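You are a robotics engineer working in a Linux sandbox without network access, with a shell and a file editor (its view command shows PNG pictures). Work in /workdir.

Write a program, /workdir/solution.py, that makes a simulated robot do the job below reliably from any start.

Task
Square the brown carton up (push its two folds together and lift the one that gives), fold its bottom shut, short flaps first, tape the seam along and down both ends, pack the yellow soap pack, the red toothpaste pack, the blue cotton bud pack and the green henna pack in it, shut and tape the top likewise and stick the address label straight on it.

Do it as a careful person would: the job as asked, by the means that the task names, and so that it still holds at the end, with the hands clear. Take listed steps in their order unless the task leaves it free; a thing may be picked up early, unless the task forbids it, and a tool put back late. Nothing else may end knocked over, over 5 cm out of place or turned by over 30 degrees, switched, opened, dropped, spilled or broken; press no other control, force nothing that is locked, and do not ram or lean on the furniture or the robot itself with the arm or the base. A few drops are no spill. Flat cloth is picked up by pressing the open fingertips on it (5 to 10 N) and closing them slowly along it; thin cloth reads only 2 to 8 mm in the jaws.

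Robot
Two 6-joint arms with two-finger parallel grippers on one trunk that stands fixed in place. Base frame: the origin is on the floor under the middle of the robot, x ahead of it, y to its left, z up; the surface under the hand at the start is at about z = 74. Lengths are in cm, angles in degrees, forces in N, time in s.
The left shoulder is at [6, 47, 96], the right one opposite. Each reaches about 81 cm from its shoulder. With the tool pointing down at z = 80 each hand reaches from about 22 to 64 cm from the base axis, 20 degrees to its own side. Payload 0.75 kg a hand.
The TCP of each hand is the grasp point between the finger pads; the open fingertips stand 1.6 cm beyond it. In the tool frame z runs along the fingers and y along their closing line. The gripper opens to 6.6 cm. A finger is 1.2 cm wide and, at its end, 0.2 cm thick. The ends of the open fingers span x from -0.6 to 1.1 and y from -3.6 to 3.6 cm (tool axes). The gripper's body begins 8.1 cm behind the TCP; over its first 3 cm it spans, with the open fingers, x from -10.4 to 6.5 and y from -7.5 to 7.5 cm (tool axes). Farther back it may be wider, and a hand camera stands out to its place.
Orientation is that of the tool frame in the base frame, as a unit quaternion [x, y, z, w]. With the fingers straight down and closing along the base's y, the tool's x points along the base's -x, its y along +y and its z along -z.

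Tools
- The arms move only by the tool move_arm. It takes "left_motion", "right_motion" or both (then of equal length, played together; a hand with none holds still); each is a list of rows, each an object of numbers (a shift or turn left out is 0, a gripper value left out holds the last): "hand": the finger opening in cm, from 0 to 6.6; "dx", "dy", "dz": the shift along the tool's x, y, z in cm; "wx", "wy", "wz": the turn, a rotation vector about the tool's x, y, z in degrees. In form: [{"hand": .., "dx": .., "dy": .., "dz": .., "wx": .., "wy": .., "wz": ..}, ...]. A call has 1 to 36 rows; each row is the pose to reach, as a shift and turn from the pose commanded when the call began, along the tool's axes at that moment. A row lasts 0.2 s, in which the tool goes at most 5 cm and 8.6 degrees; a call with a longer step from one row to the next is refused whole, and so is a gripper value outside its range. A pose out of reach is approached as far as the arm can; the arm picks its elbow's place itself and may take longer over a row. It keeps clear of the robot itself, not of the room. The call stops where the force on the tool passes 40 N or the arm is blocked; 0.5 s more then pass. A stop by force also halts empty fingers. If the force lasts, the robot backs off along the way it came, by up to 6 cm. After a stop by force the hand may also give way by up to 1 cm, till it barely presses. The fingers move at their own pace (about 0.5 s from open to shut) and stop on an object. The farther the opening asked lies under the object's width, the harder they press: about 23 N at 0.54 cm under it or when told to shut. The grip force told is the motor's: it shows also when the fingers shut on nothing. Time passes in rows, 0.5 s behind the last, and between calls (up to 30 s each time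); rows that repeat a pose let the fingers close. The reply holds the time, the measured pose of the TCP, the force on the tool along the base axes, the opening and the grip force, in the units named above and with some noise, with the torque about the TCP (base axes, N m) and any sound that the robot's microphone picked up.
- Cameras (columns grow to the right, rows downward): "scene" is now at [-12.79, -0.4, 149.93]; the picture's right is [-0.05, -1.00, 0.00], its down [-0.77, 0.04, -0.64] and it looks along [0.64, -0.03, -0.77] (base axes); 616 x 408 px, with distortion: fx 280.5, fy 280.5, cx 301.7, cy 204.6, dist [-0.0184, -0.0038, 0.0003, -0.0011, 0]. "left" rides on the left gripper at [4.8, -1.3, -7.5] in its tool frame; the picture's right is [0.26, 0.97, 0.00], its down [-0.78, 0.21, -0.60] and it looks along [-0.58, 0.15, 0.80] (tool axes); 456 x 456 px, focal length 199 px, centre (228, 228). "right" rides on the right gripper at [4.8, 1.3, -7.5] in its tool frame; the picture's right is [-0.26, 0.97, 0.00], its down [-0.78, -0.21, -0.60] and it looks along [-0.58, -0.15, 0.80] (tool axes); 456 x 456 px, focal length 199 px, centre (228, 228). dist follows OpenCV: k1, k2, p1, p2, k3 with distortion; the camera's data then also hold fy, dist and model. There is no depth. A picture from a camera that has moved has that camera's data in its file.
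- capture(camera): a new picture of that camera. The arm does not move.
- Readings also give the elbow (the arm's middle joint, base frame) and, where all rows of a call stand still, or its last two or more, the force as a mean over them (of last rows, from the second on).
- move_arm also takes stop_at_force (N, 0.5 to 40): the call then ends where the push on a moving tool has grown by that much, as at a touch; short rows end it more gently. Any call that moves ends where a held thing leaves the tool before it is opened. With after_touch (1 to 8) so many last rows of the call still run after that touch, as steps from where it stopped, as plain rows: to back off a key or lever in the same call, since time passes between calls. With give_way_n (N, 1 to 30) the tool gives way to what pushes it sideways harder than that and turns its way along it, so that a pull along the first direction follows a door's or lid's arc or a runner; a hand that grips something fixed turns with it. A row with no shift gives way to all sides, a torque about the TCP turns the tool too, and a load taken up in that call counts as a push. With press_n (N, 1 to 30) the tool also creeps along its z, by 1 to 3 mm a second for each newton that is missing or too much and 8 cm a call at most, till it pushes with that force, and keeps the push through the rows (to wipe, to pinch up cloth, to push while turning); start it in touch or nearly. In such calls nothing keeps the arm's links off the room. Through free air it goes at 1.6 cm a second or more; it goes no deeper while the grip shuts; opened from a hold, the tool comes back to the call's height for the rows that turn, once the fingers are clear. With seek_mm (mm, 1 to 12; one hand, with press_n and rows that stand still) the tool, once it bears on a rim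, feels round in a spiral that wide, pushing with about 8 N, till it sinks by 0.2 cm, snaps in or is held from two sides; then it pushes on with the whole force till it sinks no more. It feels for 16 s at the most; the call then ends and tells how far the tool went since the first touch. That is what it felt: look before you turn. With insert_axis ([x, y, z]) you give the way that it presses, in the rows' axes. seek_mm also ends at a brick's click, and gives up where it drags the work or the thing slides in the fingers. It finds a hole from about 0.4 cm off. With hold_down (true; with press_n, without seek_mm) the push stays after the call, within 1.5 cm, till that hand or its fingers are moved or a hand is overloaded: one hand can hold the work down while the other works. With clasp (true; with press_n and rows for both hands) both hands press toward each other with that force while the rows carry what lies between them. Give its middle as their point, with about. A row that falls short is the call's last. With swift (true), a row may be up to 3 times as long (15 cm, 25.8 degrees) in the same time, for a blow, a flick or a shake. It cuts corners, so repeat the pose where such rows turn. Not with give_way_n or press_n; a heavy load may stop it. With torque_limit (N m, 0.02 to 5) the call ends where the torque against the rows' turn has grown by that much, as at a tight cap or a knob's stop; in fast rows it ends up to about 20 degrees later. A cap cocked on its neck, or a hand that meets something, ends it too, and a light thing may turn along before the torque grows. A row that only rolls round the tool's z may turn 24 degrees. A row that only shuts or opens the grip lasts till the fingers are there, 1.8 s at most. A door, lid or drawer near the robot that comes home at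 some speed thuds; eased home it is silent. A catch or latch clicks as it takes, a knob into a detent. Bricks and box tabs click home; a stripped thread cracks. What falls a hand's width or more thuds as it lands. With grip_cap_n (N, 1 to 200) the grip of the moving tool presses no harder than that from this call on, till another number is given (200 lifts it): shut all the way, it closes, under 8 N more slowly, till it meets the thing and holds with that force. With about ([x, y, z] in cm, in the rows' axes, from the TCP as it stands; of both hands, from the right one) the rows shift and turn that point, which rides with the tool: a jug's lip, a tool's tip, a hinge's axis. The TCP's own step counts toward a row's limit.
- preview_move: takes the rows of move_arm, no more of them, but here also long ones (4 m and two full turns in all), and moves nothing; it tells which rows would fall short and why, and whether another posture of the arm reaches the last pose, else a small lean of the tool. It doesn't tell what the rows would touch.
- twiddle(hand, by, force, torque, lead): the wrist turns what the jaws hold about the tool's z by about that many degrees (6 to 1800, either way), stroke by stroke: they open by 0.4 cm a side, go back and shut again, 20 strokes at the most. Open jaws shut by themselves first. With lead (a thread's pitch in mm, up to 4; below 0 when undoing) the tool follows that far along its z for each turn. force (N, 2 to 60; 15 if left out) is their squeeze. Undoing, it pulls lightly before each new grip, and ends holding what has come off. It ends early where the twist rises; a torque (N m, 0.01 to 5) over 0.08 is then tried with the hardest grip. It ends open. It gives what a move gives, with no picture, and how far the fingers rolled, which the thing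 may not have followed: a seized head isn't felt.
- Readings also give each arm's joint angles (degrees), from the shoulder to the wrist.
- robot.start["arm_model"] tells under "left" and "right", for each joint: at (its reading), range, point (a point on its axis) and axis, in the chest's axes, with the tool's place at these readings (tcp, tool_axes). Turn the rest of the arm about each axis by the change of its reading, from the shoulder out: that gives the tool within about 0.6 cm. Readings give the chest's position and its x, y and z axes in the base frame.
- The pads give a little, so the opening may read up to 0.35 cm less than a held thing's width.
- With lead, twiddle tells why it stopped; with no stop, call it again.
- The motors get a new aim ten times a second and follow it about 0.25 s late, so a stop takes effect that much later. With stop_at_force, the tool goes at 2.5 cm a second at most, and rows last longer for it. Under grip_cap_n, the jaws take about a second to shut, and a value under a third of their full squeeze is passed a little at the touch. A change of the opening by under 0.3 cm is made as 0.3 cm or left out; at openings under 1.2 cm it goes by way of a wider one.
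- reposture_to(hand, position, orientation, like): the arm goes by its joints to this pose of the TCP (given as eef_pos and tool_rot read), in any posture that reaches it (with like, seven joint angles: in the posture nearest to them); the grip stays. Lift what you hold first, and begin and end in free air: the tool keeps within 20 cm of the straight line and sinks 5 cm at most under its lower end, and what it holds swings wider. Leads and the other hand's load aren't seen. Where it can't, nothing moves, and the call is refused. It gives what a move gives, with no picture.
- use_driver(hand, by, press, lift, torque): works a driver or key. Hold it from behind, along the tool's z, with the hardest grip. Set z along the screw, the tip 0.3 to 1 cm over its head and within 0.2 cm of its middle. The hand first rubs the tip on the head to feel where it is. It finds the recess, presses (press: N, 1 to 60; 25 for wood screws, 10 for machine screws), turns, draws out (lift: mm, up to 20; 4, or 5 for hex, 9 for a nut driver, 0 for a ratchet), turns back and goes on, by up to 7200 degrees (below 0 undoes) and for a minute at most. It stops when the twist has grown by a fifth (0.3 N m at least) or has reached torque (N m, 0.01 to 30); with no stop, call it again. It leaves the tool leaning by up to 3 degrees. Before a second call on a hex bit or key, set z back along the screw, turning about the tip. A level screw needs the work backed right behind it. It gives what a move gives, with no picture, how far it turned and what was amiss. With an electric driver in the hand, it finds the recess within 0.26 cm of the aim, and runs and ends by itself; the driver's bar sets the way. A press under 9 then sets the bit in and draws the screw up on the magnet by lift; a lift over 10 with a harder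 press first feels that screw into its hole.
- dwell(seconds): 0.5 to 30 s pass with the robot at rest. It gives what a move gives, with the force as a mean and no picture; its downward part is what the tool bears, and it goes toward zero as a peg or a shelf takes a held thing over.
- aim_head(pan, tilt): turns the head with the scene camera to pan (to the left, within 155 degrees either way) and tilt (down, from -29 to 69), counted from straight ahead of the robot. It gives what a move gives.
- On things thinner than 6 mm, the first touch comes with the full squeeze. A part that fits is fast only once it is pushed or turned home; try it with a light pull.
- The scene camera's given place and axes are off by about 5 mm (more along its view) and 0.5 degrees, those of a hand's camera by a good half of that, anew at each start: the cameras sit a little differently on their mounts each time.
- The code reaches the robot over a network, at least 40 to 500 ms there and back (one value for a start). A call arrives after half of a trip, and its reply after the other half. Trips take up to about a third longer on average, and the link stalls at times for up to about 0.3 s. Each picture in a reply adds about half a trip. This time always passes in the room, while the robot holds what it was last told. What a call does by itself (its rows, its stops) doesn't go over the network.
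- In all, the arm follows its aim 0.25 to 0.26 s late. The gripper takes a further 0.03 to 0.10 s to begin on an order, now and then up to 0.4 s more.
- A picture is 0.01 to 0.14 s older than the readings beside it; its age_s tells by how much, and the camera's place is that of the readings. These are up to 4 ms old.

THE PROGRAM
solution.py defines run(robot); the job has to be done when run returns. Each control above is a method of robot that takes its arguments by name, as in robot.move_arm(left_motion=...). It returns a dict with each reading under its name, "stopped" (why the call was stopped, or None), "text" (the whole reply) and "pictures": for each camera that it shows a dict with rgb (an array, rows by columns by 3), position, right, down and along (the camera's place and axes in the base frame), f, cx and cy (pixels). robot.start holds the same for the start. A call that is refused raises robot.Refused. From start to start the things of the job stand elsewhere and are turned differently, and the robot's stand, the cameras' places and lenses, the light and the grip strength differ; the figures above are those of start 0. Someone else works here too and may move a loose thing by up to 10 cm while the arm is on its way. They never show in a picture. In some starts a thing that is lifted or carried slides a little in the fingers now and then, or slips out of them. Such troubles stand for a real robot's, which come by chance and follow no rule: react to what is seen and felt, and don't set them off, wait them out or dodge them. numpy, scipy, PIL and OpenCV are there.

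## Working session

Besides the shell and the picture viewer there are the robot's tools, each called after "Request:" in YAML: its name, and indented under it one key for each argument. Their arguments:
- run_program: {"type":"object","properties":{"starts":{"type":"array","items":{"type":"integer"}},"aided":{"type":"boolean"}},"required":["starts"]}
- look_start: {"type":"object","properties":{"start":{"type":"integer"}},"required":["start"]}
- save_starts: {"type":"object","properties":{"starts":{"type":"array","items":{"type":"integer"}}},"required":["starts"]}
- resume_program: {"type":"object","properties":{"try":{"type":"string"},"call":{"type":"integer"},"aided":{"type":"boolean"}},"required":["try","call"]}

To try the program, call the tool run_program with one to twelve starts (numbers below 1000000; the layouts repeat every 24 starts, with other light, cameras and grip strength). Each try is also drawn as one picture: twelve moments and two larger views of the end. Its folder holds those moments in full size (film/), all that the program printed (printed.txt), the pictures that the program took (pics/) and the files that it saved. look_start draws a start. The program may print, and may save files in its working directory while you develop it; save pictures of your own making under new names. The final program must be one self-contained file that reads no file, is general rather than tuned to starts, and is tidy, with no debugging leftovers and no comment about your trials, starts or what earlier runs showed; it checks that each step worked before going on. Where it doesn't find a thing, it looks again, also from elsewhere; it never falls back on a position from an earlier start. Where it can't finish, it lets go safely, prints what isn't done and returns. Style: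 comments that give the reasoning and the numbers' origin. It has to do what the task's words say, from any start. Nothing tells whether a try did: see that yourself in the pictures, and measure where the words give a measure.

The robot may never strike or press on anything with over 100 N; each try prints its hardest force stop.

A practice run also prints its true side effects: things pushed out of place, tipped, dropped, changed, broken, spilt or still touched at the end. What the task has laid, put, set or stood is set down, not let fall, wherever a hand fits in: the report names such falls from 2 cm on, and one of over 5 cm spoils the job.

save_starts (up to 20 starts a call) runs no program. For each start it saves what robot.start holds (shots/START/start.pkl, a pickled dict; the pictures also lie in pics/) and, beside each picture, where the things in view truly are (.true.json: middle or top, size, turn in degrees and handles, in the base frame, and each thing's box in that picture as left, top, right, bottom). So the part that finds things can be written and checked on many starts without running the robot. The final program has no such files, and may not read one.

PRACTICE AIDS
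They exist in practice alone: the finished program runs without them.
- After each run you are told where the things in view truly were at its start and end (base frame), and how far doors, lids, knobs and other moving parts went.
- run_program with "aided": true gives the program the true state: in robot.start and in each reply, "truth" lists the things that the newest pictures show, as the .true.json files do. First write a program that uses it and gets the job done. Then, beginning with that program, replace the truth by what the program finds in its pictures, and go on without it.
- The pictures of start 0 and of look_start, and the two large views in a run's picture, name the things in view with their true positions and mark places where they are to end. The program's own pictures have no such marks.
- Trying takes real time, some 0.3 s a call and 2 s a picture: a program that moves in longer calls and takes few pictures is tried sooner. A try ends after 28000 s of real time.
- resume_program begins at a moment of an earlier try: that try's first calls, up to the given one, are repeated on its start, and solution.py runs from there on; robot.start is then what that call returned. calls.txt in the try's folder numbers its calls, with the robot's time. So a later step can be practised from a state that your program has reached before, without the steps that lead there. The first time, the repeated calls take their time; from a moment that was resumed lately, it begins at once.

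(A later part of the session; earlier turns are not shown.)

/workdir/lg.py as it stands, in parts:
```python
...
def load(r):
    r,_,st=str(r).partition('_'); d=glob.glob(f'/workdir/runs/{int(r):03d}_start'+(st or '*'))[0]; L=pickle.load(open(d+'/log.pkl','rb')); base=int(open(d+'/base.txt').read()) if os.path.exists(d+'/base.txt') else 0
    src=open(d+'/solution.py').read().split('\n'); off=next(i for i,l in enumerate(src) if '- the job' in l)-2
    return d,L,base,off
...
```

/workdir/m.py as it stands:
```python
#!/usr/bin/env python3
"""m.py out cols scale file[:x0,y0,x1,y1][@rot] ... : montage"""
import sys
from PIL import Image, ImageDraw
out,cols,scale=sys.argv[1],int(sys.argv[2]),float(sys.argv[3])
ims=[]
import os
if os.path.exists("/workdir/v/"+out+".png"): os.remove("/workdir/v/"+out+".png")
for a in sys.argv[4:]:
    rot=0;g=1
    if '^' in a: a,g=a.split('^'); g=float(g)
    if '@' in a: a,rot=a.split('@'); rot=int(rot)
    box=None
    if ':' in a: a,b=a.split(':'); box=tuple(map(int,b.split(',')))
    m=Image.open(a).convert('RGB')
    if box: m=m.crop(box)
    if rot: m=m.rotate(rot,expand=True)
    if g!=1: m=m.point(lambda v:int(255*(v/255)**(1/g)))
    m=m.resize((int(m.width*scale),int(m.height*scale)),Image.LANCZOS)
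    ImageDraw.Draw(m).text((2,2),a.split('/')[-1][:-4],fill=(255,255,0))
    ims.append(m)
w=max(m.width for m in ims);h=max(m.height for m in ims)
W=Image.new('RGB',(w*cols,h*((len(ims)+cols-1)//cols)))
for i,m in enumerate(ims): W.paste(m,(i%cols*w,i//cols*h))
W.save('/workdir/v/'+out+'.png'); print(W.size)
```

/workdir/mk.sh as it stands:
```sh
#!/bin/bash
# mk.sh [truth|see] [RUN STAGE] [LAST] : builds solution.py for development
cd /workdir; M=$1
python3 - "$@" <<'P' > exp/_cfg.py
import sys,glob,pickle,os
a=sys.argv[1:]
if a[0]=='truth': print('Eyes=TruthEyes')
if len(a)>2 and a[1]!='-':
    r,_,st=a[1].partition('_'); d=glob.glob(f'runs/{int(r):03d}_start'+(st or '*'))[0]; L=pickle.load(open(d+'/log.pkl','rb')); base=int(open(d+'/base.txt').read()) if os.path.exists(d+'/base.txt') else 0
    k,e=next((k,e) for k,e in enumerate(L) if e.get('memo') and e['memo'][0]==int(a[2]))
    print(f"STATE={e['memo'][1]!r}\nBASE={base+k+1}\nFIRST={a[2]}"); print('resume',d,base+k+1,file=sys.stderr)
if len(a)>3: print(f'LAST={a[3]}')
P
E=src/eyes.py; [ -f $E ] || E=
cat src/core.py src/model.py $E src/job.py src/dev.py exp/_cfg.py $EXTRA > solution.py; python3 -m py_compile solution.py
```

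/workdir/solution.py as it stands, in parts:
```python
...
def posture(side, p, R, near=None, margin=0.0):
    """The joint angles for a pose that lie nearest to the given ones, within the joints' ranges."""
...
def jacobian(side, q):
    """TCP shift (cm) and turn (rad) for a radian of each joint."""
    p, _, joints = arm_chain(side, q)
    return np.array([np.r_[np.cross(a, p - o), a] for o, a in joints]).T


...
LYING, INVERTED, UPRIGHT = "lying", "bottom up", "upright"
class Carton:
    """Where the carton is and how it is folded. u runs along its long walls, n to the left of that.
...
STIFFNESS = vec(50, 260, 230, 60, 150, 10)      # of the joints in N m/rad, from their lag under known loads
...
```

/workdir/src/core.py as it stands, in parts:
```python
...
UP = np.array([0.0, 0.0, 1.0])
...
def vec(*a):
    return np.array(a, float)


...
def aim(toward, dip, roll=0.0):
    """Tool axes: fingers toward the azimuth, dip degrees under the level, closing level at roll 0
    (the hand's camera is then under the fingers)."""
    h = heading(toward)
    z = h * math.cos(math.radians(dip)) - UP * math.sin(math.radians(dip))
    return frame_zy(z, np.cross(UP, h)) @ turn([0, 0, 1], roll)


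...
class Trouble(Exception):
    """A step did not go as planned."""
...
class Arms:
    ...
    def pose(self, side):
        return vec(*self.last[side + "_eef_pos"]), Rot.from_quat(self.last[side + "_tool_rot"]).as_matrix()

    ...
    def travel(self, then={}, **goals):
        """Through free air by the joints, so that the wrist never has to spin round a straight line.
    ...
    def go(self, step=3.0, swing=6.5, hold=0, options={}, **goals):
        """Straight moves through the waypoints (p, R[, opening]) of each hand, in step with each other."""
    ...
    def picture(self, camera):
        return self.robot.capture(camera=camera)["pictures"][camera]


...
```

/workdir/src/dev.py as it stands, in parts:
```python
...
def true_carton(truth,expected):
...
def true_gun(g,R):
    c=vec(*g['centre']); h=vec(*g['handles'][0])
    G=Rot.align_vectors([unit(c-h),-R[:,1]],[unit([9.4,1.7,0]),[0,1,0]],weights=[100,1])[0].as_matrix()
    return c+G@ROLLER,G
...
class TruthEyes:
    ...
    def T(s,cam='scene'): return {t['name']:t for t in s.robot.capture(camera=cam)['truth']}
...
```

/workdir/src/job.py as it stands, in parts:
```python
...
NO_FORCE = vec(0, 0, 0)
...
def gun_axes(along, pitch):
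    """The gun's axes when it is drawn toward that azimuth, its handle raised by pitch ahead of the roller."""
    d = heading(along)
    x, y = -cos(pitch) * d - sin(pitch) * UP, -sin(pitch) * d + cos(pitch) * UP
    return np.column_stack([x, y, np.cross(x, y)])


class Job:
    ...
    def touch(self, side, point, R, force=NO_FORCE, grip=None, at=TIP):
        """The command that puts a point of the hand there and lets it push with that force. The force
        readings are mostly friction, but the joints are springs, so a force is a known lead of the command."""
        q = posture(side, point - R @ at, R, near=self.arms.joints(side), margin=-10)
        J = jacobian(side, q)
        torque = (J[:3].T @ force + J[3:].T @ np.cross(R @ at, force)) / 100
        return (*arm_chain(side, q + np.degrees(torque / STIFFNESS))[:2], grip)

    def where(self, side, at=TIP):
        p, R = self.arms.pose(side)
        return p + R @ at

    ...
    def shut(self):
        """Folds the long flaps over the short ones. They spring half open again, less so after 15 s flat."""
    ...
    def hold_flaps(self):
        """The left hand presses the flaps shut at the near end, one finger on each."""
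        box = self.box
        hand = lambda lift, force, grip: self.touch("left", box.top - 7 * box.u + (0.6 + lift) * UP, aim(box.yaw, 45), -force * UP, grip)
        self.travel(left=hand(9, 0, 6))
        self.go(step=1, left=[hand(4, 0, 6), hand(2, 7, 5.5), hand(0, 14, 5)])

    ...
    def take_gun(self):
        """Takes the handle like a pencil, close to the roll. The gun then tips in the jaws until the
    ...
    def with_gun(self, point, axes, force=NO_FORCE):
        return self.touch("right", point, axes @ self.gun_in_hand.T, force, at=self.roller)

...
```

```bash
cd /workdir && for r in 037 038 039 040; do echo == $r; cut -c1-170 runs/${r}_start2/printed.txt; python3 - <<P
import pickle
L=pickle.load(open('runs/${r}_start2/log.pkl','rb'))
print([(i,e.get('heard')) for i,e in enumerate(L) if isinstance(e,dict) and e.get('heard')])
P
done; cat exp/e20.py
```

```text
== 037
carton [35.8 -8.4 86.4] u [0.88, -0.47, -0.0] v [-0.0, 0.0, -1.0] 87.4 res 0.1 bbf=80 bw=93 fbf=82 lbf=104 ltf=-0 lw=87 rbf=97
bbf=87 bw=93 fbf=90 lbf=104 ltf=-0 lw=87 rbf=97
[12.7  3.4 14.1]
above None roller [-16.7  -0.2   5.6] m [-16.8  -0.4   5.6] al 89 bbf=88 fbf=91 [31.9, -15.0, 86.4] []
[12.5  3.5 14.2]
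pre None roller [-14.8  -0.   -5.1] m [-14.8  -0.   -5. ] al 90 bbf=88 fbf=91 [31.9, -15.0, 86.4] []
press None roller [-12.8  -0.3  -5.2] m [-11.4  -0.1  -4.9] al 85 bbf=88 fbf=91 [31.6, -14.9, 86.6] []
up1 None roller [-12.5  -0.3  -2.3] m [-10.8  -0.3  -2. ] al 85 bbf=88 fbf=91 [31.5, -14.9, 86.6] []
up2 None roller [-11.6   0.    1.5] m [-10.1   0.2   1.8] al 86 bbf=89 fbf=91 [31.5, -14.9, 86.6] []
up3 None roller [-9.8 -0.   1.8] m [-10.  -0.   2.] al 89 bbf=88 fbf=91 [31.8, -15.0, 86.4] []
corner None roller [-10.1  -0.2   1.6] m [-10.3  -0.4   1.8] al 86 bbf=88 fbf=91 [31.8, -15.0, 86.4] []
-8 None roller [-8.4 -0.4  1. ] m [-8.4 -0.2  1.2] al 80 bbf=90 fbf=91 [31.8, -15.0, 86.4] []
-3 None roller [-3.  -0.2  1. ] m [-3.4 -0.2  1.2] al 81 bbf=90 fbf=91 [31.8, -15.0, 86.4] []
2 None roller [ 2.1 -0.2  1. ] m [ 1.7 -0.   1.3] al 81 bbf=90 fbf=91 [31.8, -15.0, 86.4] []
end None roller [ 2.1 -0.1  1. ] m [ 1.7 -0.   1.3] al 81 bbf=90 fbf=91 [31.8, -15.0, 86.4] []
['address label', 'blue cotton bud pack', 'brown carton', 'brown carton back bottom flap', 'brown carton back wall', 'brown carton front bottom flap', 'brown carton front
left_joint angles: [77.4, 26.5, 0.0, 89.7, 127.8, -43.0, -96.6]
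left_elbow: [10.1, 28.72, 120.19]
right_eef_pos: [34.43, -6.57, 112.0]
right_tool_rot: [-0.509, 0.791, 0.085, 0.33]
right_force: [5.3, 7.4, 6.3]
right_mean force: [6.33, 7.59, 6.61]
right_wrist_torque: [0.28, -0.09, 0.04]
right_opening: 2.19
right_finger_force: 23.0
right_joint angles: [57.6, 1.7, 0.0, 85.4, -8.2, 53.9, -5.5]
right_elbow: [9.69, -41.19, 125.78]
chest position: [0.01, -0.02, 96.01]
chest axes: [[1.0, 0.0, 0.0001], [0.0, 1.0, 0.0], [-0.0001, 0.0, 1.0]]
head pan, tilt: [0.1, 48.1]
stops so far: 4, the hardest at 44 N
[(13, 'rip'), (14, 'rip'), (15, 'rip')]
== 038
carton [35.7 -8.4 86.4] u [0.88, -0.47, -0.0] v [-0.0, 0.0, -1.0] 87.4 res 0.1 bbf=90 bw=93 fbf=91 ftf=0 lbf=104 ltf=-0 lw=87 rbf=96
left off None roller [ 2.1 -0.1  1. ] m [1.6 0.  1.2] al 81 bbf=90 fbf=91 [31.8, -15.0, 86.4] []
look None roller [ 2.  -0.1  1. ] m [ 1.6 -0.   1.3] al 80 bbf=90 fbf=91 [31.8, -15.0, 86.4] []
6 None roller [ 5.1 -0.7  1.2] m [ 5.2 -0.4  1.6] al 57 bbf=90 fbf=91 [31.8, -15.0, 86.4] []
10 None roller [ 4.1 -2.1  3. ] m [ 5.2 -0.8  2.5] al 28 bbf=90 fbf=91 [31.8, -15.0, 86.4] []
[(6, 'rip'), (8, 'rip')]
== 039
carton [35.7 -8.4 86.4] u [0.88, -0.47, 0.0] v [0.0, 0.0, -1.0] 87.4 res 0.1 bbf=90 bw=93 fbf=91 ftf=0 lbf=104 ltf=-0 lw=87 rw=87
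[0.3 0.3 0.9]
held None roller [ 1.5 -0.9  1. ] m [ 1.3 -0.2  1.2] al 80 bbf=90 fbf=91 [31.8, -15.0, 86.4] [4.5 5.4 5.3]
6 None roller [ 5.  -1.3  1.1] m [ 5.2 -0.5  1.5] al 52 bbf=90 fbf=91 [31.8, -15.0, 86.4] [  1.7 -11.8  -2.4]
10.5 None roller [ 8.9 -1.4  1.3] m [10.1 -0.5  0.7] al 19 bbf=90 fbf=91 [31.8, -15.0, 86.4] [  3.5 -15.1  -0.4]
corner None roller [10.2 -1.2  1.3] m [11.3 -0.3  0.5] al 9 bbf=90 fbf=91 [31.8, -15.0, 86.4] [  5.6 -15.9   1.7]
down1 None roller [10.  -0.8  1.3] m [11.  -0.1  0. ] al 0 bbf=90 fbf=91 [31.8, -15.0, 86.4] [  1.9 -11.4   6.2]
down2 None roller [ 9.2 -0.9  1.4] m [10.2  0.2 -1.7] al -7 bbf=90 fbf=91 [31.8, -15.0, 86.4] [-1.2  2.4  7.7]
off None roller [16.6 -2.5 -7.9] m [16.4  0.1 -5.2] al 16 bbf=90 fbf=91 [31.8, -15.0, 86.4] [  9.4 -18.5   1.9]
up None roller [18.  -2.6  1.3] m [17.1 -0.3  3.9] al 29 bbf=90 fbf=91 [31.8, -15.0, 86.4] [ -2.5   7.  -10.1]
[13.8  5.4 13.7]
{'name': 'red tape gun', 'centre': [43.7, -34.3, 77.7], 'size': [30.7, 12.5, 5.8], 'yaw': 1.0, 'tilt': 0, 'foot_top_z': [74.8, 80.6], 'handles': [[34.3, -36.2, 77.7]]}
[(3, 'rip'), (5, 'rip, rip'), (6, 'rip'), (7, 'rip'), (11, 'snap')]
== 040
carton [35.8 -8.4 86.4] u [0.88, -0.47, -0.0] v [-0.0, 0.0, -1.0] 87.4 res 0.1 bbf=80 bw=93 fbf=82 lbf=104 ltf=-0 lw=87 rbf=97
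above  [-16.4  -0.3   4.7] m [-16.4  -0.4   4.7] al 94 [31.9, -15.0, 86.4]
[12.4  3.5 14.3]
pre  [-15.    0.2  -3.4] m [-15.    0.2  -3.4] al 106 [31.9, -15.0, 86.4]
press  [-12.8  -0.5  -5.3] m [-12.6  -0.4  -5.1] al 108 [31.8, -15.0, 86.4]
up1  [-12.6  -0.5  -2.4] m [-12.1  -0.6  -2.1] al 106 [31.5, -14.9, 86.6]
up2  [-12.5  -0.4  -0.4] m [-12.   -0.4  -0.1] al 103 [31.5, -14.9, 86.6]
up3  [-10.5   0.2   1.6] m [-10.4   0.2   1.6] al 102 [31.9, -15.0, 86.4]
corner  [-10.   -0.7   1.2] m [-9.9 -0.5  1.3] al 96 [31.9, -15.0, 86.4]
-8  [-8.1 -0.1  0.9] m [-8.2 -0.1  1. ] al 91 [31.9, -15.0, 86.4]
2  [ 2.2 -0.3  1. ] m [ 1.8 -0.1  1.1] al 81 [31.9, -15.0, 86.4]
[ 0.3 -0.1  0.9]
held  [ 2.1 -0.5  1. ] m [ 1.9 -0.1  1.1] al 80 [31.6, -14.6, 86.4]
6  [ 5.8 -0.9  1.1] m [ 5.4 -0.4  1.6] al 60 [31.6, -14.6, 86.4]
11  [ 9.8 -1.2  1.4] m [10.5 -0.5  1.2] al 27 [31.6, -14.6, 86.4]
13  [13.1 -1.4 -0.8] m [13.1 -0.6  0. ] al 24 [31.6, -14.6, 86.4]
corner  [13.6 -1.1 -1. ] m [13.8 -0.1 -0.4] al 16 [31.6, -14.6, 86.4]
down0  [12.9 -1.1 -2.4] m [13.1 -0.1 -1.6] al 12 [31.6, -14.6, 86.4]
down1  [12.8 -1.  -3.8] m [12.9 -0.1 -2.7] al 13 [31.6, -14.6, 86.4]
down2  [12.8 -1.3 -7.1] m [12.8 -0.  -5.8] al 13 [31.6, -14.7, 86.4]
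off  [16.5 -1.  -7.3] m [16.5 -0.  -6.1] al 13 [31.6, -14.7, 86.4]
up  [17.4 -1.1  2.8] m [17.1 -0.2  4. ] al 26 [31.6, -14.7, 86.4]
[12.5  4.6 14.2]
[(11, 'rip'), (12, 'rip, rip'), (17, 'rip'), (18, 'rip, rip'), (25, 'snap')]
def exp(A,robot):
    fake=type(robot.r).__name__=='Fake'
    c,M,th=carton_state(A,robot); u=M[:,0]; d=-u; n=np.cross(UP,u); top=c+5.15*UP; daz=azim(d)
    off,H=vec(12.5,3.5,14.2),aim(0,38,180).T
    A.last=robot.dwell(seconds=0.5)
    if not fake: H=gun_in_hand(A)[1]
    def T(x,z,al,F=vec(0,0,0),y=0): return push(A,'right',top+x*d+z*UP+y*n,gun_axes(daz,al)@H.T,F,off)
    def tell(tag):
        g=gun_true(A); m=where(A,'right',off)-top
        if g: e=g[0]-top; print(tag,A.last['stopped'],'roller',vec(e@d,e@n,e[2]),'m',vec(m@d,m@n,m[2]),'al',round(math.degrees(math.atan2(-g[1][2,0],-g[1][:,0]@d))),' '.join(w for w in angles(A.last).split() if w[:3] in('bbf','fbf')),TT(A).get('brown carton',{}).get('centre'),tapes(A))
    A.go(left=(A.cmd['left'][0]+vec(-2,5,5),None)); tell('left off')
    A.travel(left=view('left',top+4*u,-50,35,26)); A.picture('left'); A.last=robot.dwell(seconds=0.5); tell('look')
    A.go(step=1,right=T(6,1.5,60,-4*UP)); tell(6); A.picture('left')
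    A.go(step=1,right=T(10,1.5,35,-4*UP)); tell(10); A.picture('left')
    A.picture('scene'); A.last=robot.dwell(seconds=0.5)
```

```bash
cd /workdir && P=runs/057_start2/pics; ls v | head -50; grep -l . runs/0[01]*/pics/*right.png | awk -F/ '{print $2}' | uniq -c; python3 m.py t 3 1.3 $P/110_right.png $P/117_right.png $P/141_right.png
```

```text
a.png
b.png
out.png
t.png
      1 002_start1
      1 003_start0
      7 004_start0
      7 005_start0
      3 006_start2
      1 007_start2
      3 008_start3
      4 009_start3
      1 010_start0
      4 011_start3
      3 012_start3
      1 013_start3
      6 014_start2
      3 015_start2
      1 017_start2
      1 018_start0
      1 019_start2
(1776, 592)
```

View /workdir/v/t.png

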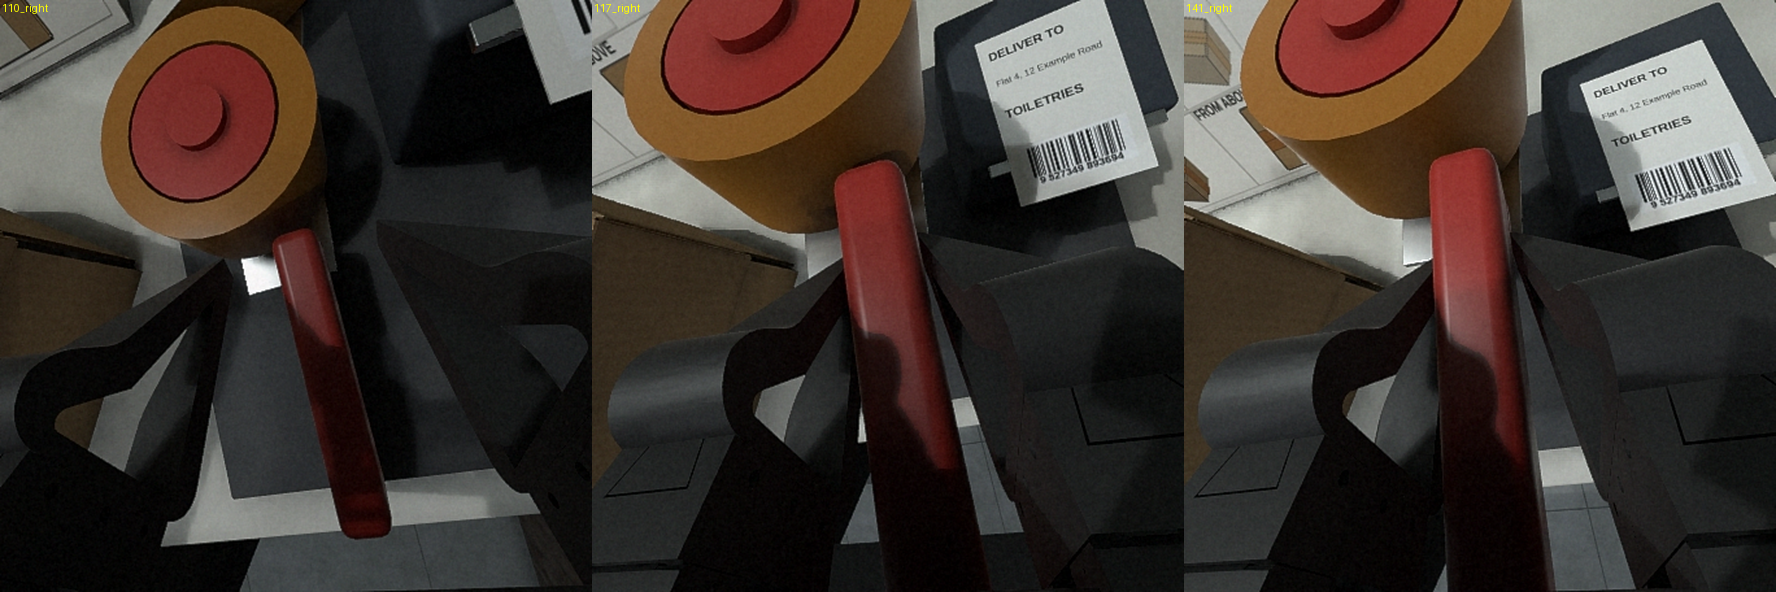

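```bash
cd /workdir && python3 m.py t 5 0.75 runs/004_start0/pics/*right.png runs/005_start0/pics/*right.png runs/014_start2/pics/*right.png
```

```text
(1710, 1368)
```

View /workdir/v/t.png

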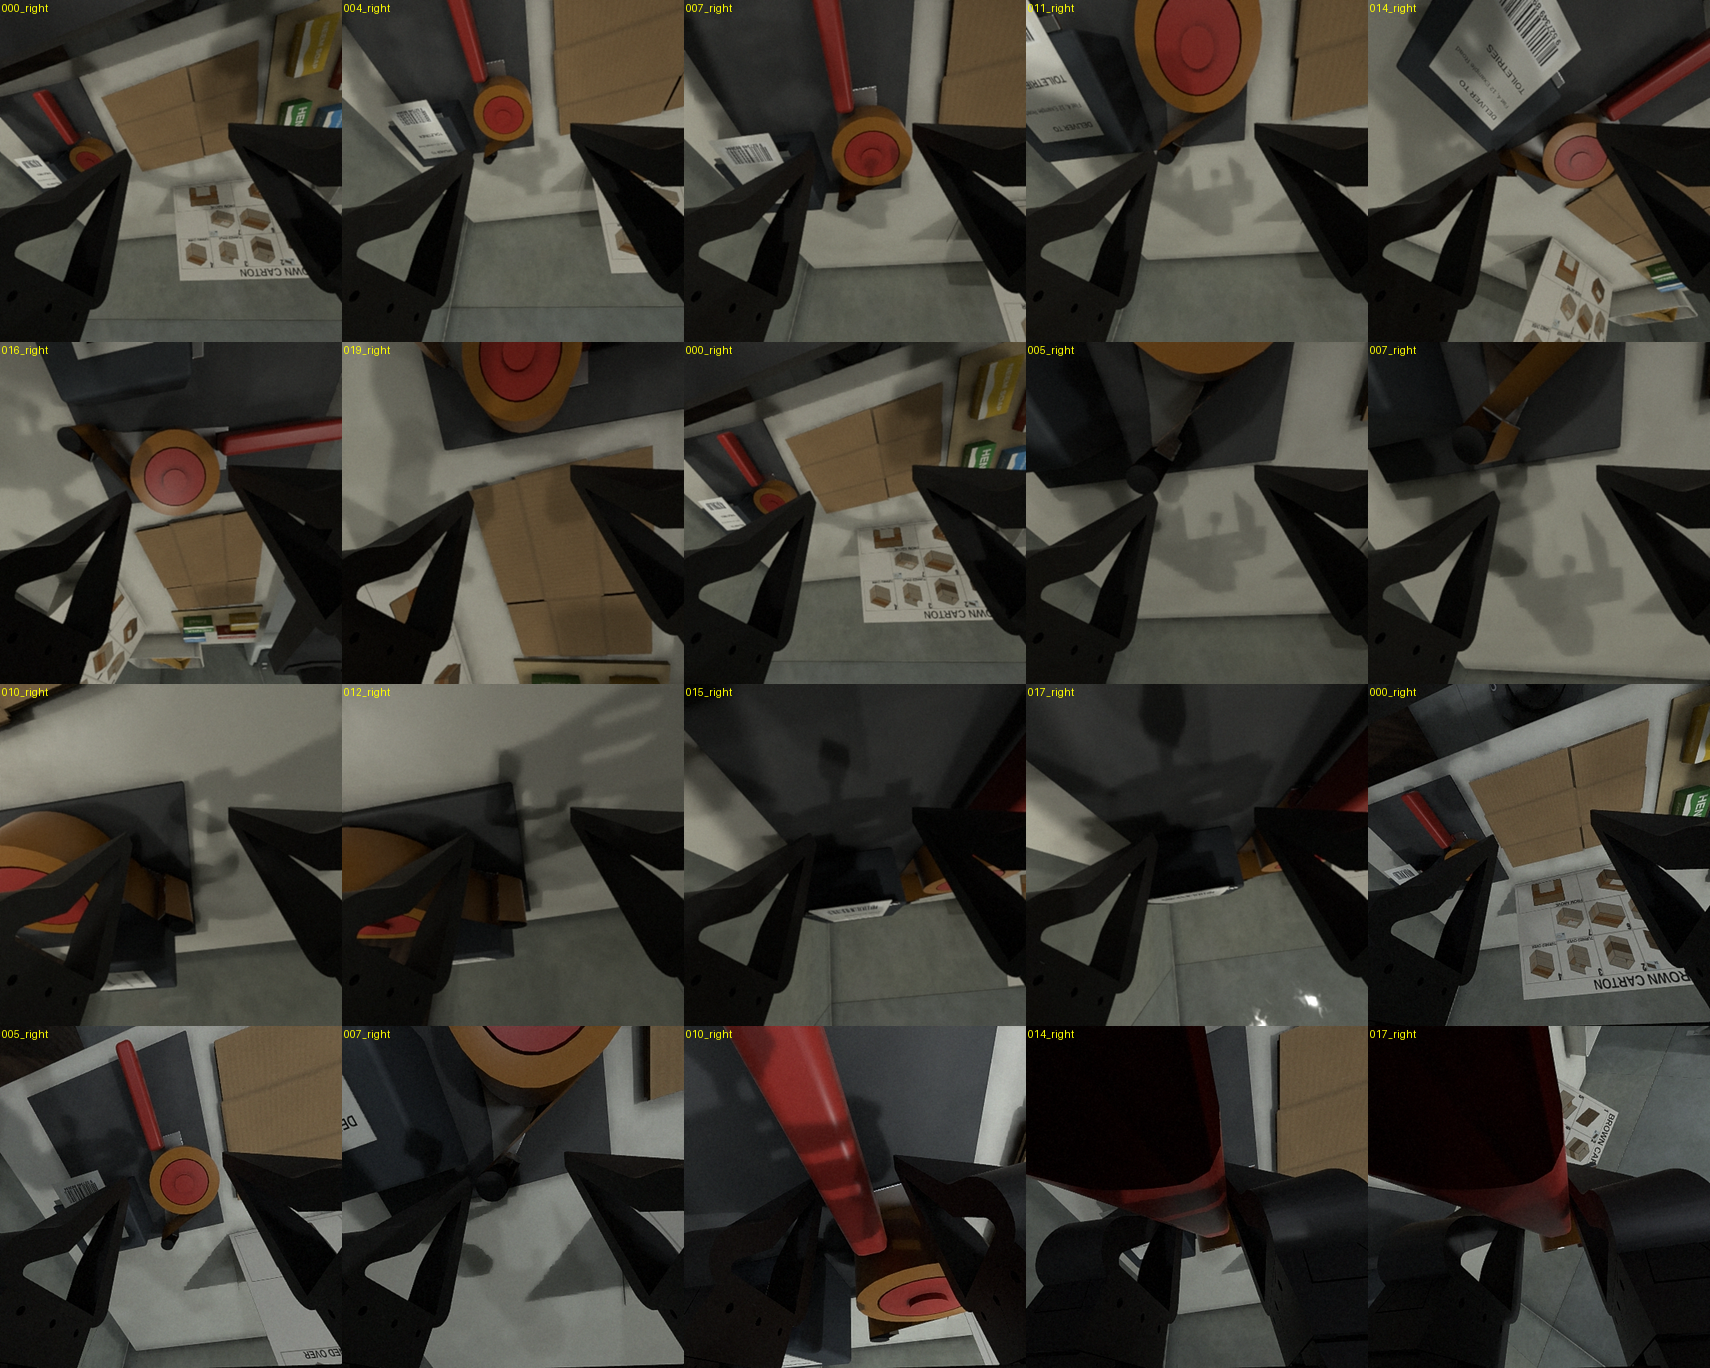

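```bash
cd /workdir && python3 - <<'P'
import cv2,numpy as np
o=[]
for f,(x0,y0,x1,y1) in (('runs/005_start0/pics/007_right.png',(60,0,280,220)),('runs/005_start0/pics/005_right.png',(80,10,300,230)),('runs/004_start0/pics/016_right.png',(40,70,260,290)),('runs/014_start2/pics/007_right.png',(130,40,350,260)),('runs/005_start0/pics/010_right.png',(100,170,320,390)),('runs/005_start0/pics/012_right.png',(70,170,290,390))):
    im=cv2.imread(f)[y0:y1,x0:x1].astype(np.float32)/255
    o.append(cv2.resize((im**0.45*255).astype(np.uint8),(550,550),interpolation=cv2.INTER_CUBIC))
cv2.imwrite('v/t.png',np.vstack([np.hstack(o[:3]),np.hstack(o[3:])]))
P
```

```text
(no output)
```

View /workdir/v/t.png

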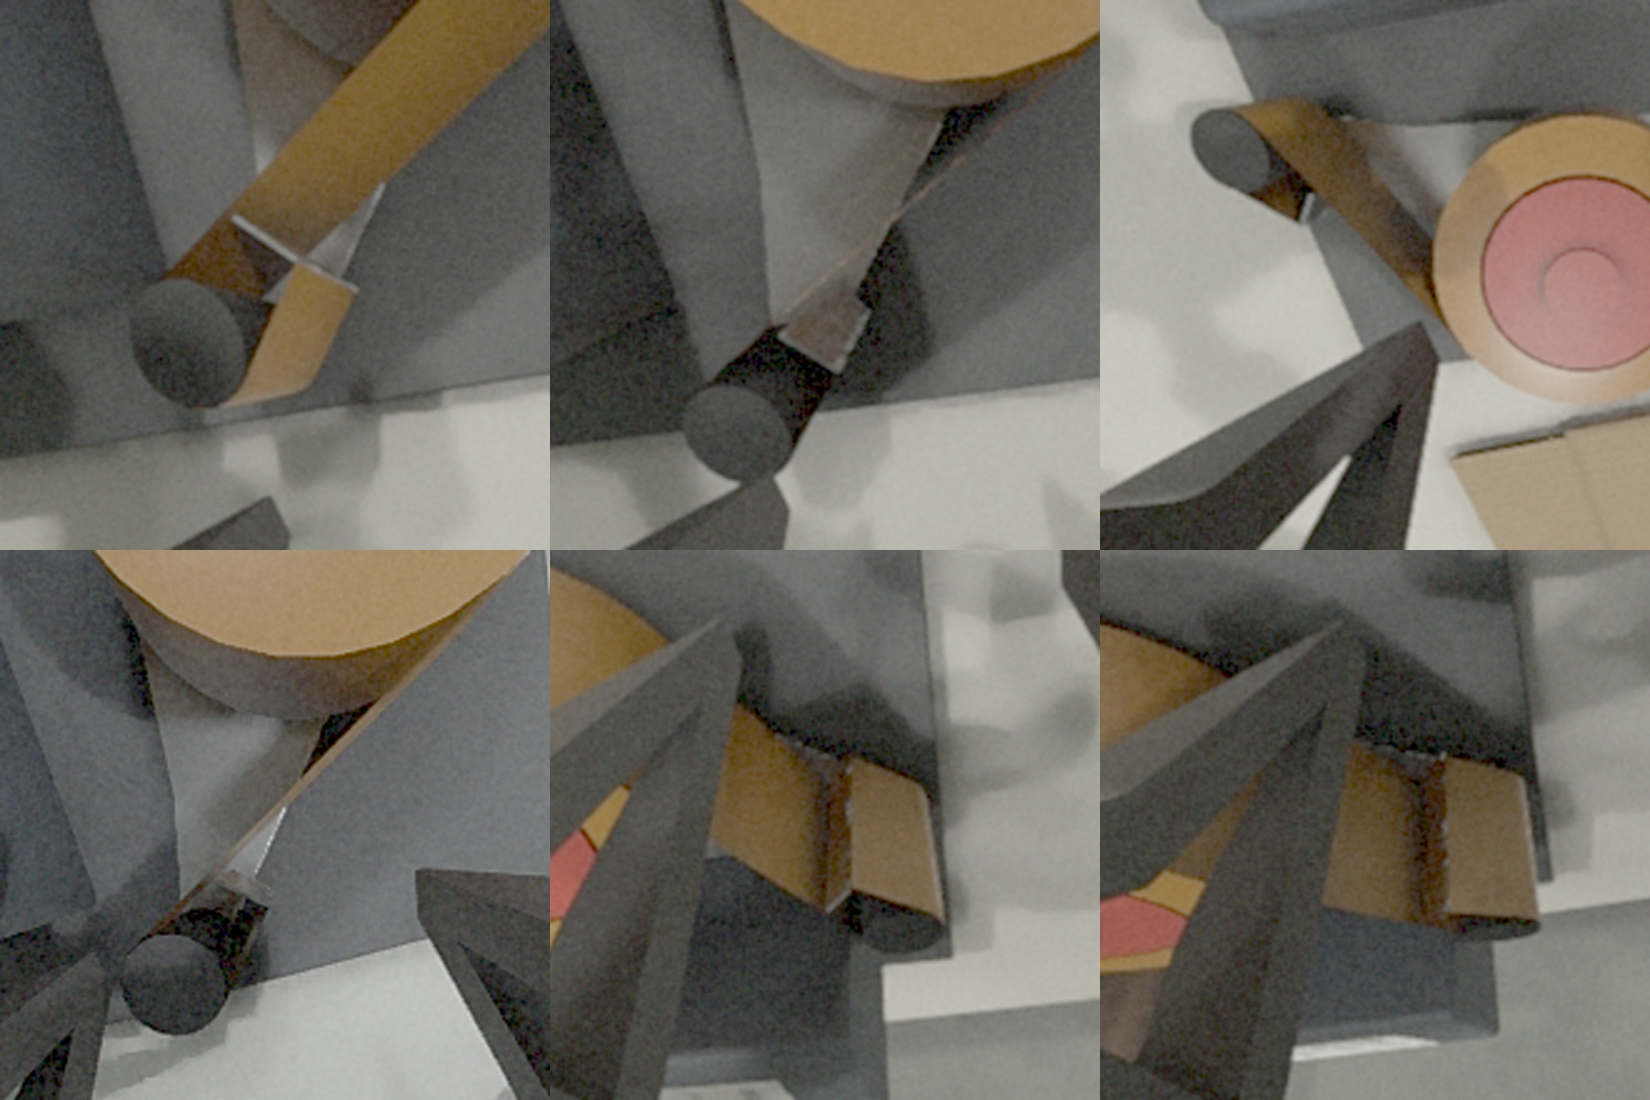

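```bash
cd /workdir && cat > exp/x2.py <<'P'
def tape(self):
    self.shut(); self.hold_flaps(); box=self.box
    u, n, top = box.u, box.n, box.top
    held, over_end = self.where("left"), aim(box.yaw, 45)
    end_hold = lambda force: self.touch("left", held, over_end, force)
    self.take_gun()
    def roller(along, height, pitch, force=NO_FORCE, y=0):
        return self.with_gun(top - along * u + height * UP + y * n, gun_axes(box.yaw + 180, pitch), force)
    def tell(tag):
        e=self.arms.last; T={t['name']:t for t in e['truth']}; b=true_carton(e['truth'],box); p,R=self.arms.pose('right')
        if 'red tape gun' not in T: return print(tag,e.get('heard'))
        r,A=true_gun(T['red tape gun'],R); q=r-b.top
        print(tag,vec(-q@u,q@n,q[2]),'p%.0f'%math.degrees(math.atan2(-A[2,0],A[:,0]@u)),'t',T['red tape gun']['tilt'],'b%.1f %.1f'%(b.x,b.y),e.get('heard') or '')
    way = [roller(-13, -4, 106), roller(0, 1, 80), roller(11, 1, 35), roller(13, -4, 25)]
    self.travel(then=dict(right=way), right=roller(-15, 6, 84))
    for pitch,F in ((105,7),(118,4),(118,8),(105,13),(118,13)):
        self.arms.go(step=1.5, right=[roller(-15, 2, 98), roller(-14.3, -3.5, pitch)])
        self.arms.go(step=0.7, hold=8,right=roller(-12.55, -3.5, pitch, -F * u), left=end_hold(-14 * UP + 0.7*F * u)); tell(f'{pitch} {F}')
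        self.arms.go(step=0.5, right=roller(-12.55, -0.5, pitch, -F * u)); tell('  up')
        self.arms.go(step=1, right=[roller(-14.5, 0, pitch-5),roller(-15, 8, 85)], left=end_hold(-14 * UP)); tell('  off')
        if self.arms.last.get('heard'): self.arms.picture('scene')
        self.arms.go(step=1, right=roller(-15, 6, 84))
        if self.arms.last.get('heard'): tell('   x')
    raise Trouble('end')
Job.tape=tape
P
EXTRA=exp/x2.py ./mk.sh truth 53 4 5
```

```text
resume runs/053_start2 71
```

Request:
resume_program:
  try: "runs/053_start2"
  call: 71
  aided: true

```text
start 2: the program ran to its end; ended at 299 s after 49 calls; force stops 1, the hardest at 40 N; side effects: pk gun is still touched; parcel back bottom is still touched; parcel front bottom is still touched; picture: runs/058_start2/film.png
truly, at the start (base frame, cm): brown carton middle [42.7, 1.5, 74.2], turned -90.0 degrees; yellow soap pack middle [35.3, 21.8, 76.4], turned 0.0 degrees; brown carton inside top [38.5, 1.5, 81.8], turned -90.0 degrees; red toothpaste pack middle [37.6, 30.8, 76.4], turned 0.0 degrees; blue cotton bud pack middle [52.8, 30.8, 76.6], turned 0.0 degrees; green henna pack middle [50.3, 21.8, 76.5], turned 0.0 degrees; address label middle [47.3, -48.0, 82.3], turned -90.0 degrees; beige parts board middle [43.8, 25.8, 74.4], turned -90.0 degrees; brown carton back bottom flap middle [34.1, -13.5, 75.1], turned to 0.0 degrees (shut 90.0, open 0.0); brown carton back wall middle [42.7, -13.5, 75.1], turned to 178.0 degrees (shut 90.0, open 0.0); brown carton front bottom flap middle [34.1, 1.5, 74.2], turned to 0.0 degrees (shut 90.0, open 0.0); brown carton left bottom flap middle [34.5, 5.0, 74.8], turned to 0.0 degrees (shut 90.0, open 0.0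); brown carton left wall middle [42.7, 5.0, 74.8], turned to 2.0 degrees (shut 90.0, open 0.0); brown carton back top flap middle [51.4, -13.5, 75.1], turned to 0.0 degrees (shut 90.0, open 0.0); brown carton front top flap middle [51.4, 1.5, 74.2], turned to 0.0 degrees (shut 90.0, open 0.0); brown carton left top flap middle [51.0, 5.0, 74.8], turned to 0.0 degrees (shut 90.0, open 0.0)
truly, at the end (base frame, cm): brown carton middle [32.7, -17.2, 86.4], turned -32.0 degrees; yellow soap pack middle [35.3, 21.8, 76.4], turned 0.0 degrees; red toothpaste pack middle [37.6, 30.8, 76.4], turned 0.0 degrees; blue cotton bud pack middle [52.8, 30.8, 76.6], turned 0.0 degrees; green henna pack middle [50.3, 21.8, 76.5], turned 0.0 degrees; address label middle [47.3, -48.0, 82.3], turned -90.0 degrees; brown carton back bottom flap middle [39.4, -7.7, 92.0], turned to 77.6 degrees (shut 90.0, open 0.0); brown carton left bottom flap middle [30.6, -7.0, 89.9], turned to 104.3 degrees (shut 90.0, open 0.0); brown carton front bottom flap middle [34.7, -14.0, 91.4], turned to 86.9 degrees (shut 90.0, open 0.0); red tape gun middle [54.9, -21.9, 109.1], turned -20.0 degrees; brown carton left wall middle [27.5, -5.0, 86.4], turned to 87.6 degrees (shut 90.0, open 0.0); brown carton right bottom flap middle [43.5, -14.7, 89.9], turned to 104.2 degrees (shut 90.0, open 0.0); brown carton right wall middle [46.5, -16.8, 86.4], turned to 87.6 degrees (shut 90.0, open 0.0); brown carton left top flap middle [27.5, -5.0, 78.2], turned to 0.0 degrees (shut 90.0, open 0.0); brown carton front top flap middle [32.8, -17.1, 77.8], turned to 1.7 degrees (shut 90.0, open 0.0); carton leaflet middle [72.8, -6.0, 87.3], turned -90.0 degrees
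truly, parts that move: brown carton back bottom flap turns from 90 (shut) to 0 (open) degrees: 0 at the start, -1.4 to 90.8 on the way, 77.6 at the end; brown carton back wall turns from 90 (shut) to 0 (open) degrees: 178 at the start, 92.7 to 178 on the way, 92.7 at the end; brown carton front bottom flap turns from 90 (shut) to 0 (open) degrees: 0 at the start, -1.4 to 90.8 on the way, 86.9 at the end; brown carton left bottom flap turns from 90 (shut) to 0 (open) degrees: 0 at the start, 0 to 113.3 on the way, 104.3 at the end; brown carton left wall turns from 90 (shut) to 0 (open) degrees: 2 at the start, 2 to 87.6 on the way, 87.6 at the end; brown carton back top flap turns from 90 (shut) to 0 (open) degrees: 0 at the start, 0 to 3 on the way, 0.4 at the end; brown carton front top flap turns from 90 (shut) to 0 (open) degrees: 0 at the start, -1.3 to 2.6 on the way, 1.7 at the end; brown carton left top flap turns from 90 (shut) to 0 (open) degrees: 0 at the start, 0 to 0 on the way, 0 at the end
#4 shutting and taping th @71 t=158
   bot 39.3,-11.6 y-32 c87 f95/107/54/53  ?02
   gun [12.4  3.3 14.4] 39
105 7 [-12.9   1.2  -5.1] p101 t 90 b38.8 -11.4 rip
  up [-12.9   0.9  -1.6] p100 t 90 b38.8 -11.4 rip
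  off [-15.6   0.3   6.8] p86 t 91 b38.8 -11.4 
118 4 [-12.9   0.8  -5.5] p117 t 90 b38.8 -11.4 snap
  up [-12.9   1.   -1.9] p115 t 91 b38.8 -11.4 
  off [-15.8   0.5   5.6] p86 t 91 b38.8 -11.4 
118 8 [-12.9   1.9  -6.9] p114 t 91 b37.7 -10.6 
  up [-12.9   1.9  -2.9] p113 t 92 b37.7 -10.6 rip
  off [-17.2   1.3   5.7] p86 t 94 b37.7 -10.6 snap
105 13 [-13.2   2.5  -7.1] p98 t 91 b37.6 -10.6 
  up [-12.8   2.2  -3.7] p97 t 90 b37.6 -10.6 rip
  off [-17.5   0.9   5. ] p86 t 93 b37.3 -10.7 snap
118 13 [-12.9   1.8  -8.4] p109 t 91 b37.1 -10.9 
  up [-12.9   1.9  -4.5] p108 t 91 b37.1 -10.9 rip
  off [-18.   -0.3  -4.8] p107 t 91 b37.0 -10.9 
FAILED end
```

```bash
cd /workdir && cat > gf.py <<'P'
#!/usr/bin/env python3
"""gf.py RUN from to: measured roller vs wanted, in carton frame, with force from the joint lag"""
import sys
from lg import *
G={}; exec(open('/workdir/solution.py').read(),G); globals().update({k:G[k] for k in 'true_carton true_gun Carton vec UP INVERTED azimuth math wrap posture jacobian STIFFNESS arm_chain'.split()})
d,L,base,off=load(sys.argv[1]); a,b=int(sys.argv[2]),int(sys.argv[3]); OFF=vec(12.5,3.3,14.3)
for k,e in enumerate(L[:-1]):
    n=base+k+1
    T={t['name']:t for t in e.get('truth',[])}
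    if not a<=n<=b or 'right_motion' not in e['args'] or 'red tape gun' not in T: continue
    box=true_carton(e['truth'],Carton(INVERTED,40,-10,-32)); R=Rot.from_quat(e['right_tool_rot']).as_matrix(); p=np.array(e['right_eef_pos'])
    if box is None: continue
    M=np.c_[-box.u,box.n,UP]
    r,A=true_gun(T['red tape gun'],R); cp,cR=L[k+1]['cmd0']['right']
    q=np.delete(np.array(e['right_joint angles']),2); qm=posture('right',p,R,near=q,margin=-20); qc=posture('right',cp,cR,near=q,margin=-20)
    J=jacobian('right',qm); Jr=J[:3]+np.cross(J[3:].T,R@OFF).T
    w=1/(STIFFNESS*np.radians([.15,.5,.45,.4,.3,.6]))
    F=np.linalg.lstsq(Jr.T/100*w[:,None],STIFFNESS*np.radians(qc-qm)*w,rcond=None)[0]
    print(n,'true',(r-box.top)@M,'read',(p+R@OFF-box.top)@M,'cmd',(cp+cR@OFF-box.top)@M,'lag',qc-qm,'F',F@M,'hand',R.T@(r-p),e.get('heard') or '')
P
python3 gf.py 57 93 107; echo; python3 gf.py 58 92 120
```

```text
93 true [-14.1   0.7   4.4] read [-14.4   0.2   4.9] cmd [-15.    0.7   6.2] lag [ 0.4 -0.4 -1.4 -1.1 -0.4  0.5] F [-0.3  1.8  3. ] hand [12.3  3.6 15. ] 
94 true [-14.4   1.   -4.4] read [-14.7   0.6  -4.1] cmd [-14.4   0.7  -3.8] lag [ 0.1 -0.  -0.2  0.4  0.2  0.5] F [ 0.4 -0.5  1.7] hand [12.4  3.5 14.8] 
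95 true [-13.    1.7  -6. ] read [-11.3   1.4  -4.8] cmd [-7.5  2.3 -3.2] lag [ 2.4 -1.1  0.2  1.1  1.1  4. ] F [ 5.9 -3.8  3.6] hand [12.7  1.4 15.1] 
96 true [-12.9   1.4  -0.3] read [-11.3   1.1   0.9] cmd [-9.   1.9  2.2] lag [ 1.5 -1.3  0.7  1.  -0.   2. ] F [2.3 0.9 1.9] hand [12.8  1.5 15.1] 
97 true [-10.9   1.    1.1] read [-10.8   0.5   1.8] cmd [-10.4   0.5   2.4] lag [ 0.2 -0.7  0.   0.1  0.4  0.4] F [ 1.1 -1.9  1.6] hand [12.5  3.2 15.2] 
98 true [2.5 0.9 1. ] read [2.1 1.  1.8] cmd [2.7 0.4 0.7] lag [-0.1  0.9  0.1  1.2  1.  -0.4] F [ 0.6 -4.9 -3.8] hand [13.1  3.9 14.8] rip, rip, rip
102 true [10.5  0.3  1.3] read [11.8  0.8  1.3] cmd [12.1  0.5  0.4] lag [-0.3 -0.2  0.4  1.1 -0.3  2. ] F [-0.5  0.5 -4.2] hand [13.6  2.5 14.8] rip, rip, rip, rip
103 true [12.5  0.3 -1.9] read [12.3  0.9  0.1] cmd [10.9  0.6  0.5] lag [-1.3 -0.4  0.3  0.2  0.2 -1.5] F [-2.4 -1.6  0.2] hand [13.4  5.2 14.4] rip
104 true [12.3  0.3 -6.4] read [11.6  1.2 -3.6] cmd [ 8.1  0.3 -3. ] lag [-3.4 -0.1  0.3  0.4  1.  -2.7] F [-6.3 -3.5 -0. ] hand [13.5  6.2 14.1] rip
105 true [19.1  0.7 -5.5] read [17.2  0.7 -3.8] cmd [16.8  0.8 -2.9] lag [-0.4 -1.  -0.1  0.2  0.2 -0.7] F [-0.9 -1.1  0.6] hand [12.8  5.8 14.6] 
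106 true [19.3  1.   6.3] read [17.4  0.8  7.8] cmd [16.8  0.8  8.1] lag [-0.6 -0.3 -0.2  0.2  0.1 -0.6] F [-1.2 -0.6 -1.2] hand [12.6  5.7 14.7] snap

93 true [-14.4  -0.2   4.8] read [-14.5  -0.6   4.9] cmd [-15.    0.1   6. ] lag [ 0.2 -0.6 -0.8 -0.6 -0.8  0.4] F [-1.1  2.8  4.2] hand [12.2  3.4 14.5] 
94 true [-14.4   0.7  -3.6] read [-14.7   0.2  -3.7] cmd [-14.3   0.1  -3.5] lag [ 0.1 -0.  -0.3  0.   0.8  0.6] F [ 1.7 -3.   1. ] hand [12.1  3.6 14.5] 
95 true [-12.9   1.   -5.1] read [-11.2   0.7  -4.3] cmd [-7.9  1.6 -2.8] lag [ 2.1 -0.7 -0.4  1.1  1.4  3.4] F [ 5.6 -4.3  3.5] hand [12.4  1.4 14.7] rip
96 true [-13.    0.8  -1.6] read [-11.3   0.6  -0.8] cmd [-7.9  1.6  0.3] lag [ 2.  -0.2 -0.1  1.6  0.8  3.6] F [ 4.6 -2.2  3.8] hand [12.5  1.5 14.7] rip
97 true [-15.6   0.1   6.8] read [-15.8  -0.2   7. ] cmd [-15.5  -0.1   8. ] lag [ 0.2 -0.4 -1.1  0.1  0.8 -0.1] F [ 1.5 -2.2  3.9] hand [12.4  3.5 14.7] 
98 true [-15.8   0.1   5. ] read [-15.9  -0.1   5.2] cmd [-15.5  -0.1   6. ] lag [ 0.2 -0.4 -0.9  0.1  0.9  0.1] F [ 2.1 -3.5  3.9] hand [12.4  3.4 14.6] 
99 true [-14.9   0.3  -4.4] read [-15.3  -0.1  -3.8] cmd [-14.9  -0.1  -3.5] lag [ 0.2 -0.1 -0.4  0.1  0.6  0.9] F [ 1.9 -2.8  0.9] hand [12.7  3.4 15.1] 
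100 true [-12.9   0.7  -5.5] read [-12.7   0.2  -4.5] cmd [-10.4   0.9  -3. ] lag [ 1.7 -0.8 -0.5  0.7  1.2  2.4] F [ 4.8 -3.7  2. ] hand [12.7  2.6 15.3] snap
101 true [-12.9   0.8  -1.9] read [-12.6   0.4  -0.7] cmd [-10.4   0.8   0.1] lag [ 1.5 -0.  -0.3  0.5  0.9  2.9] F [ 4.6 -3.9  1.7] hand [12.7  2.5 15.3] 
102 true [-15.8   0.3   5.6] read [-16.   -0.2   6.9] cmd [-15.5  -0.1   8. ] lag [ 0.5 -0.5 -1.3 -0.1  1.   0.1] F [ 2.2 -2.7  3.3] hand [12.9  3.7 15.7] 
103 true [-15.9   0.4   3.8] read [-16.   -0.2   5.1] cmd [-15.5  -0.1   6. ] lag [ 0.2 -0.6 -0.6  0.2  0.7  0.3] F [ 1.9 -3.1  4.6] hand [12.9  3.6 15.7] 
104 true [-14.4   0.5  -4.7] read [-15.3  -0.1  -3.6] cmd [-14.9  -0.1  -3.5] lag [ 0.1  0.6 -1.2  0.4  1.   0.6] F [ 1.9 -3.3  1.1] hand [12.9  3.6 15.7] 
105 true [-12.9   1.4  -6.9] read [-11.9   0.8  -4.4] cmd [-9.1  1.3 -2.4] lag [ 1.7 -1.3  0.4  1.1  1.2  3.6] F [ 5.4 -5.1  4.2] hand [13.   1.2 16.1] 
106 true [-13.    1.3  -2.9] read [-12.    0.6  -0.5] cmd [-9.1  1.3  0.6] lag [ 1.8  0.4 -0.9  1.1  1.3  4.6] F [ 5.9 -5.9  4.4] hand [13.   1.3 16.1] rip
107 true [-17.2   0.5   5.7] read [-17.1  -0.8   7.3] cmd [-16.9  -0.8   8. ] lag [ 0.4 -0.5 -0.6 -0.3  0.5  0. ] F [ 1.2 -1.2  1.4] hand [12.5  3.4 16.4] snap
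109 true [-17.1   0.4   3.5] read [-17.1  -0.9   5.2] cmd [-16.9  -0.8   6. ] lag [ 0.2 -0.8 -0.1  0.1  0.  -0.2] F [0.2 0.3 2.7] hand [12.5  3.5 16.4] 
110 true [-16.3   0.6  -5.2] read [-16.6  -0.6  -3.7] cmd [-16.2  -0.8  -3.5] lag [ 0.2 -0.2 -0.1 -0.2  0.6  0.6] F [ 1.9 -2.6  0.1] hand [12.5  3.3 16.3] 
111 true [-13.2   2.1  -7.1] read [-10.    1.3  -3.9] cmd [-4.8  2.4 -2.1] lag [ 3.2 -0.5 -0.4  1.6  1.8  6.1] F [ 8.5 -7.   6.4] hand [13.1 -0.7 16.4] 
112 true [-12.9   1.7  -3.7] read [-9.6  1.2 -0.5] cmd [-4.8  2.4  1. ] lag [ 2.8  0.2 -0.8  2.1  1.4  6. ] F [ 7.2 -5.4  7. ] hand [13.3 -0.8 16.3] rip
113 true [-17.5   0.6   5. ] read [-17.4  -0.4   7.2] cmd [-17.2  -0.1   8. ] lag [ 0.3 -0.4 -0.9  0.   0.3 -0. ] F [ 0.7 -0.4  2.8] hand [13.1  3.4 16.7] snap
115 true [-17.7   0.8   3. ] read [-17.6  -0.1   5.2] cmd [-17.2   0.    6. ] lag [ 0.2 -0.2 -1.3  0.3  1.1  0.1] F [ 2.3 -3.6  4.6] hand [13.1  3.4 16.6] 
116 true [-16.    1.2  -5.6] read [-17.    0.1  -3.7] cmd [-16.6   0.1  -3.5] lag [ 0.3  0.1 -0.6  0.2  0.6  0.5] F [ 1.6 -2.2  0.4] hand [13.   3.4 16.6] 
117 true [-12.9   1.7  -8.4] read [-10.    2.3  -3.8] cmd [-6.   3.  -1.7] lag [ 2.7 -0.6 -0.6  1.3  1.8  5.1] F [ 7.3 -7.4  5.2] hand [14.5 -1.5 15.8] 
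118 true [-12.9   1.8  -4.5] read [-9.9  2.4  0.1] cmd [-6.   3.   1.3] lag [2.5 0.  0.  1.2 1.1 5.5] F [ 6.6 -6.   4.6] hand [14.6 -1.5 15.8] rip
119 true [-18.   -0.3  -4.8] read [-17.6  -0.   -1.6] cmd [-17.6  -0.   -1.6] lag [0. 0. 0. 0. 0. 0.] F [0. 0. 0.] hand [14.4  1.8 16.4] 
```

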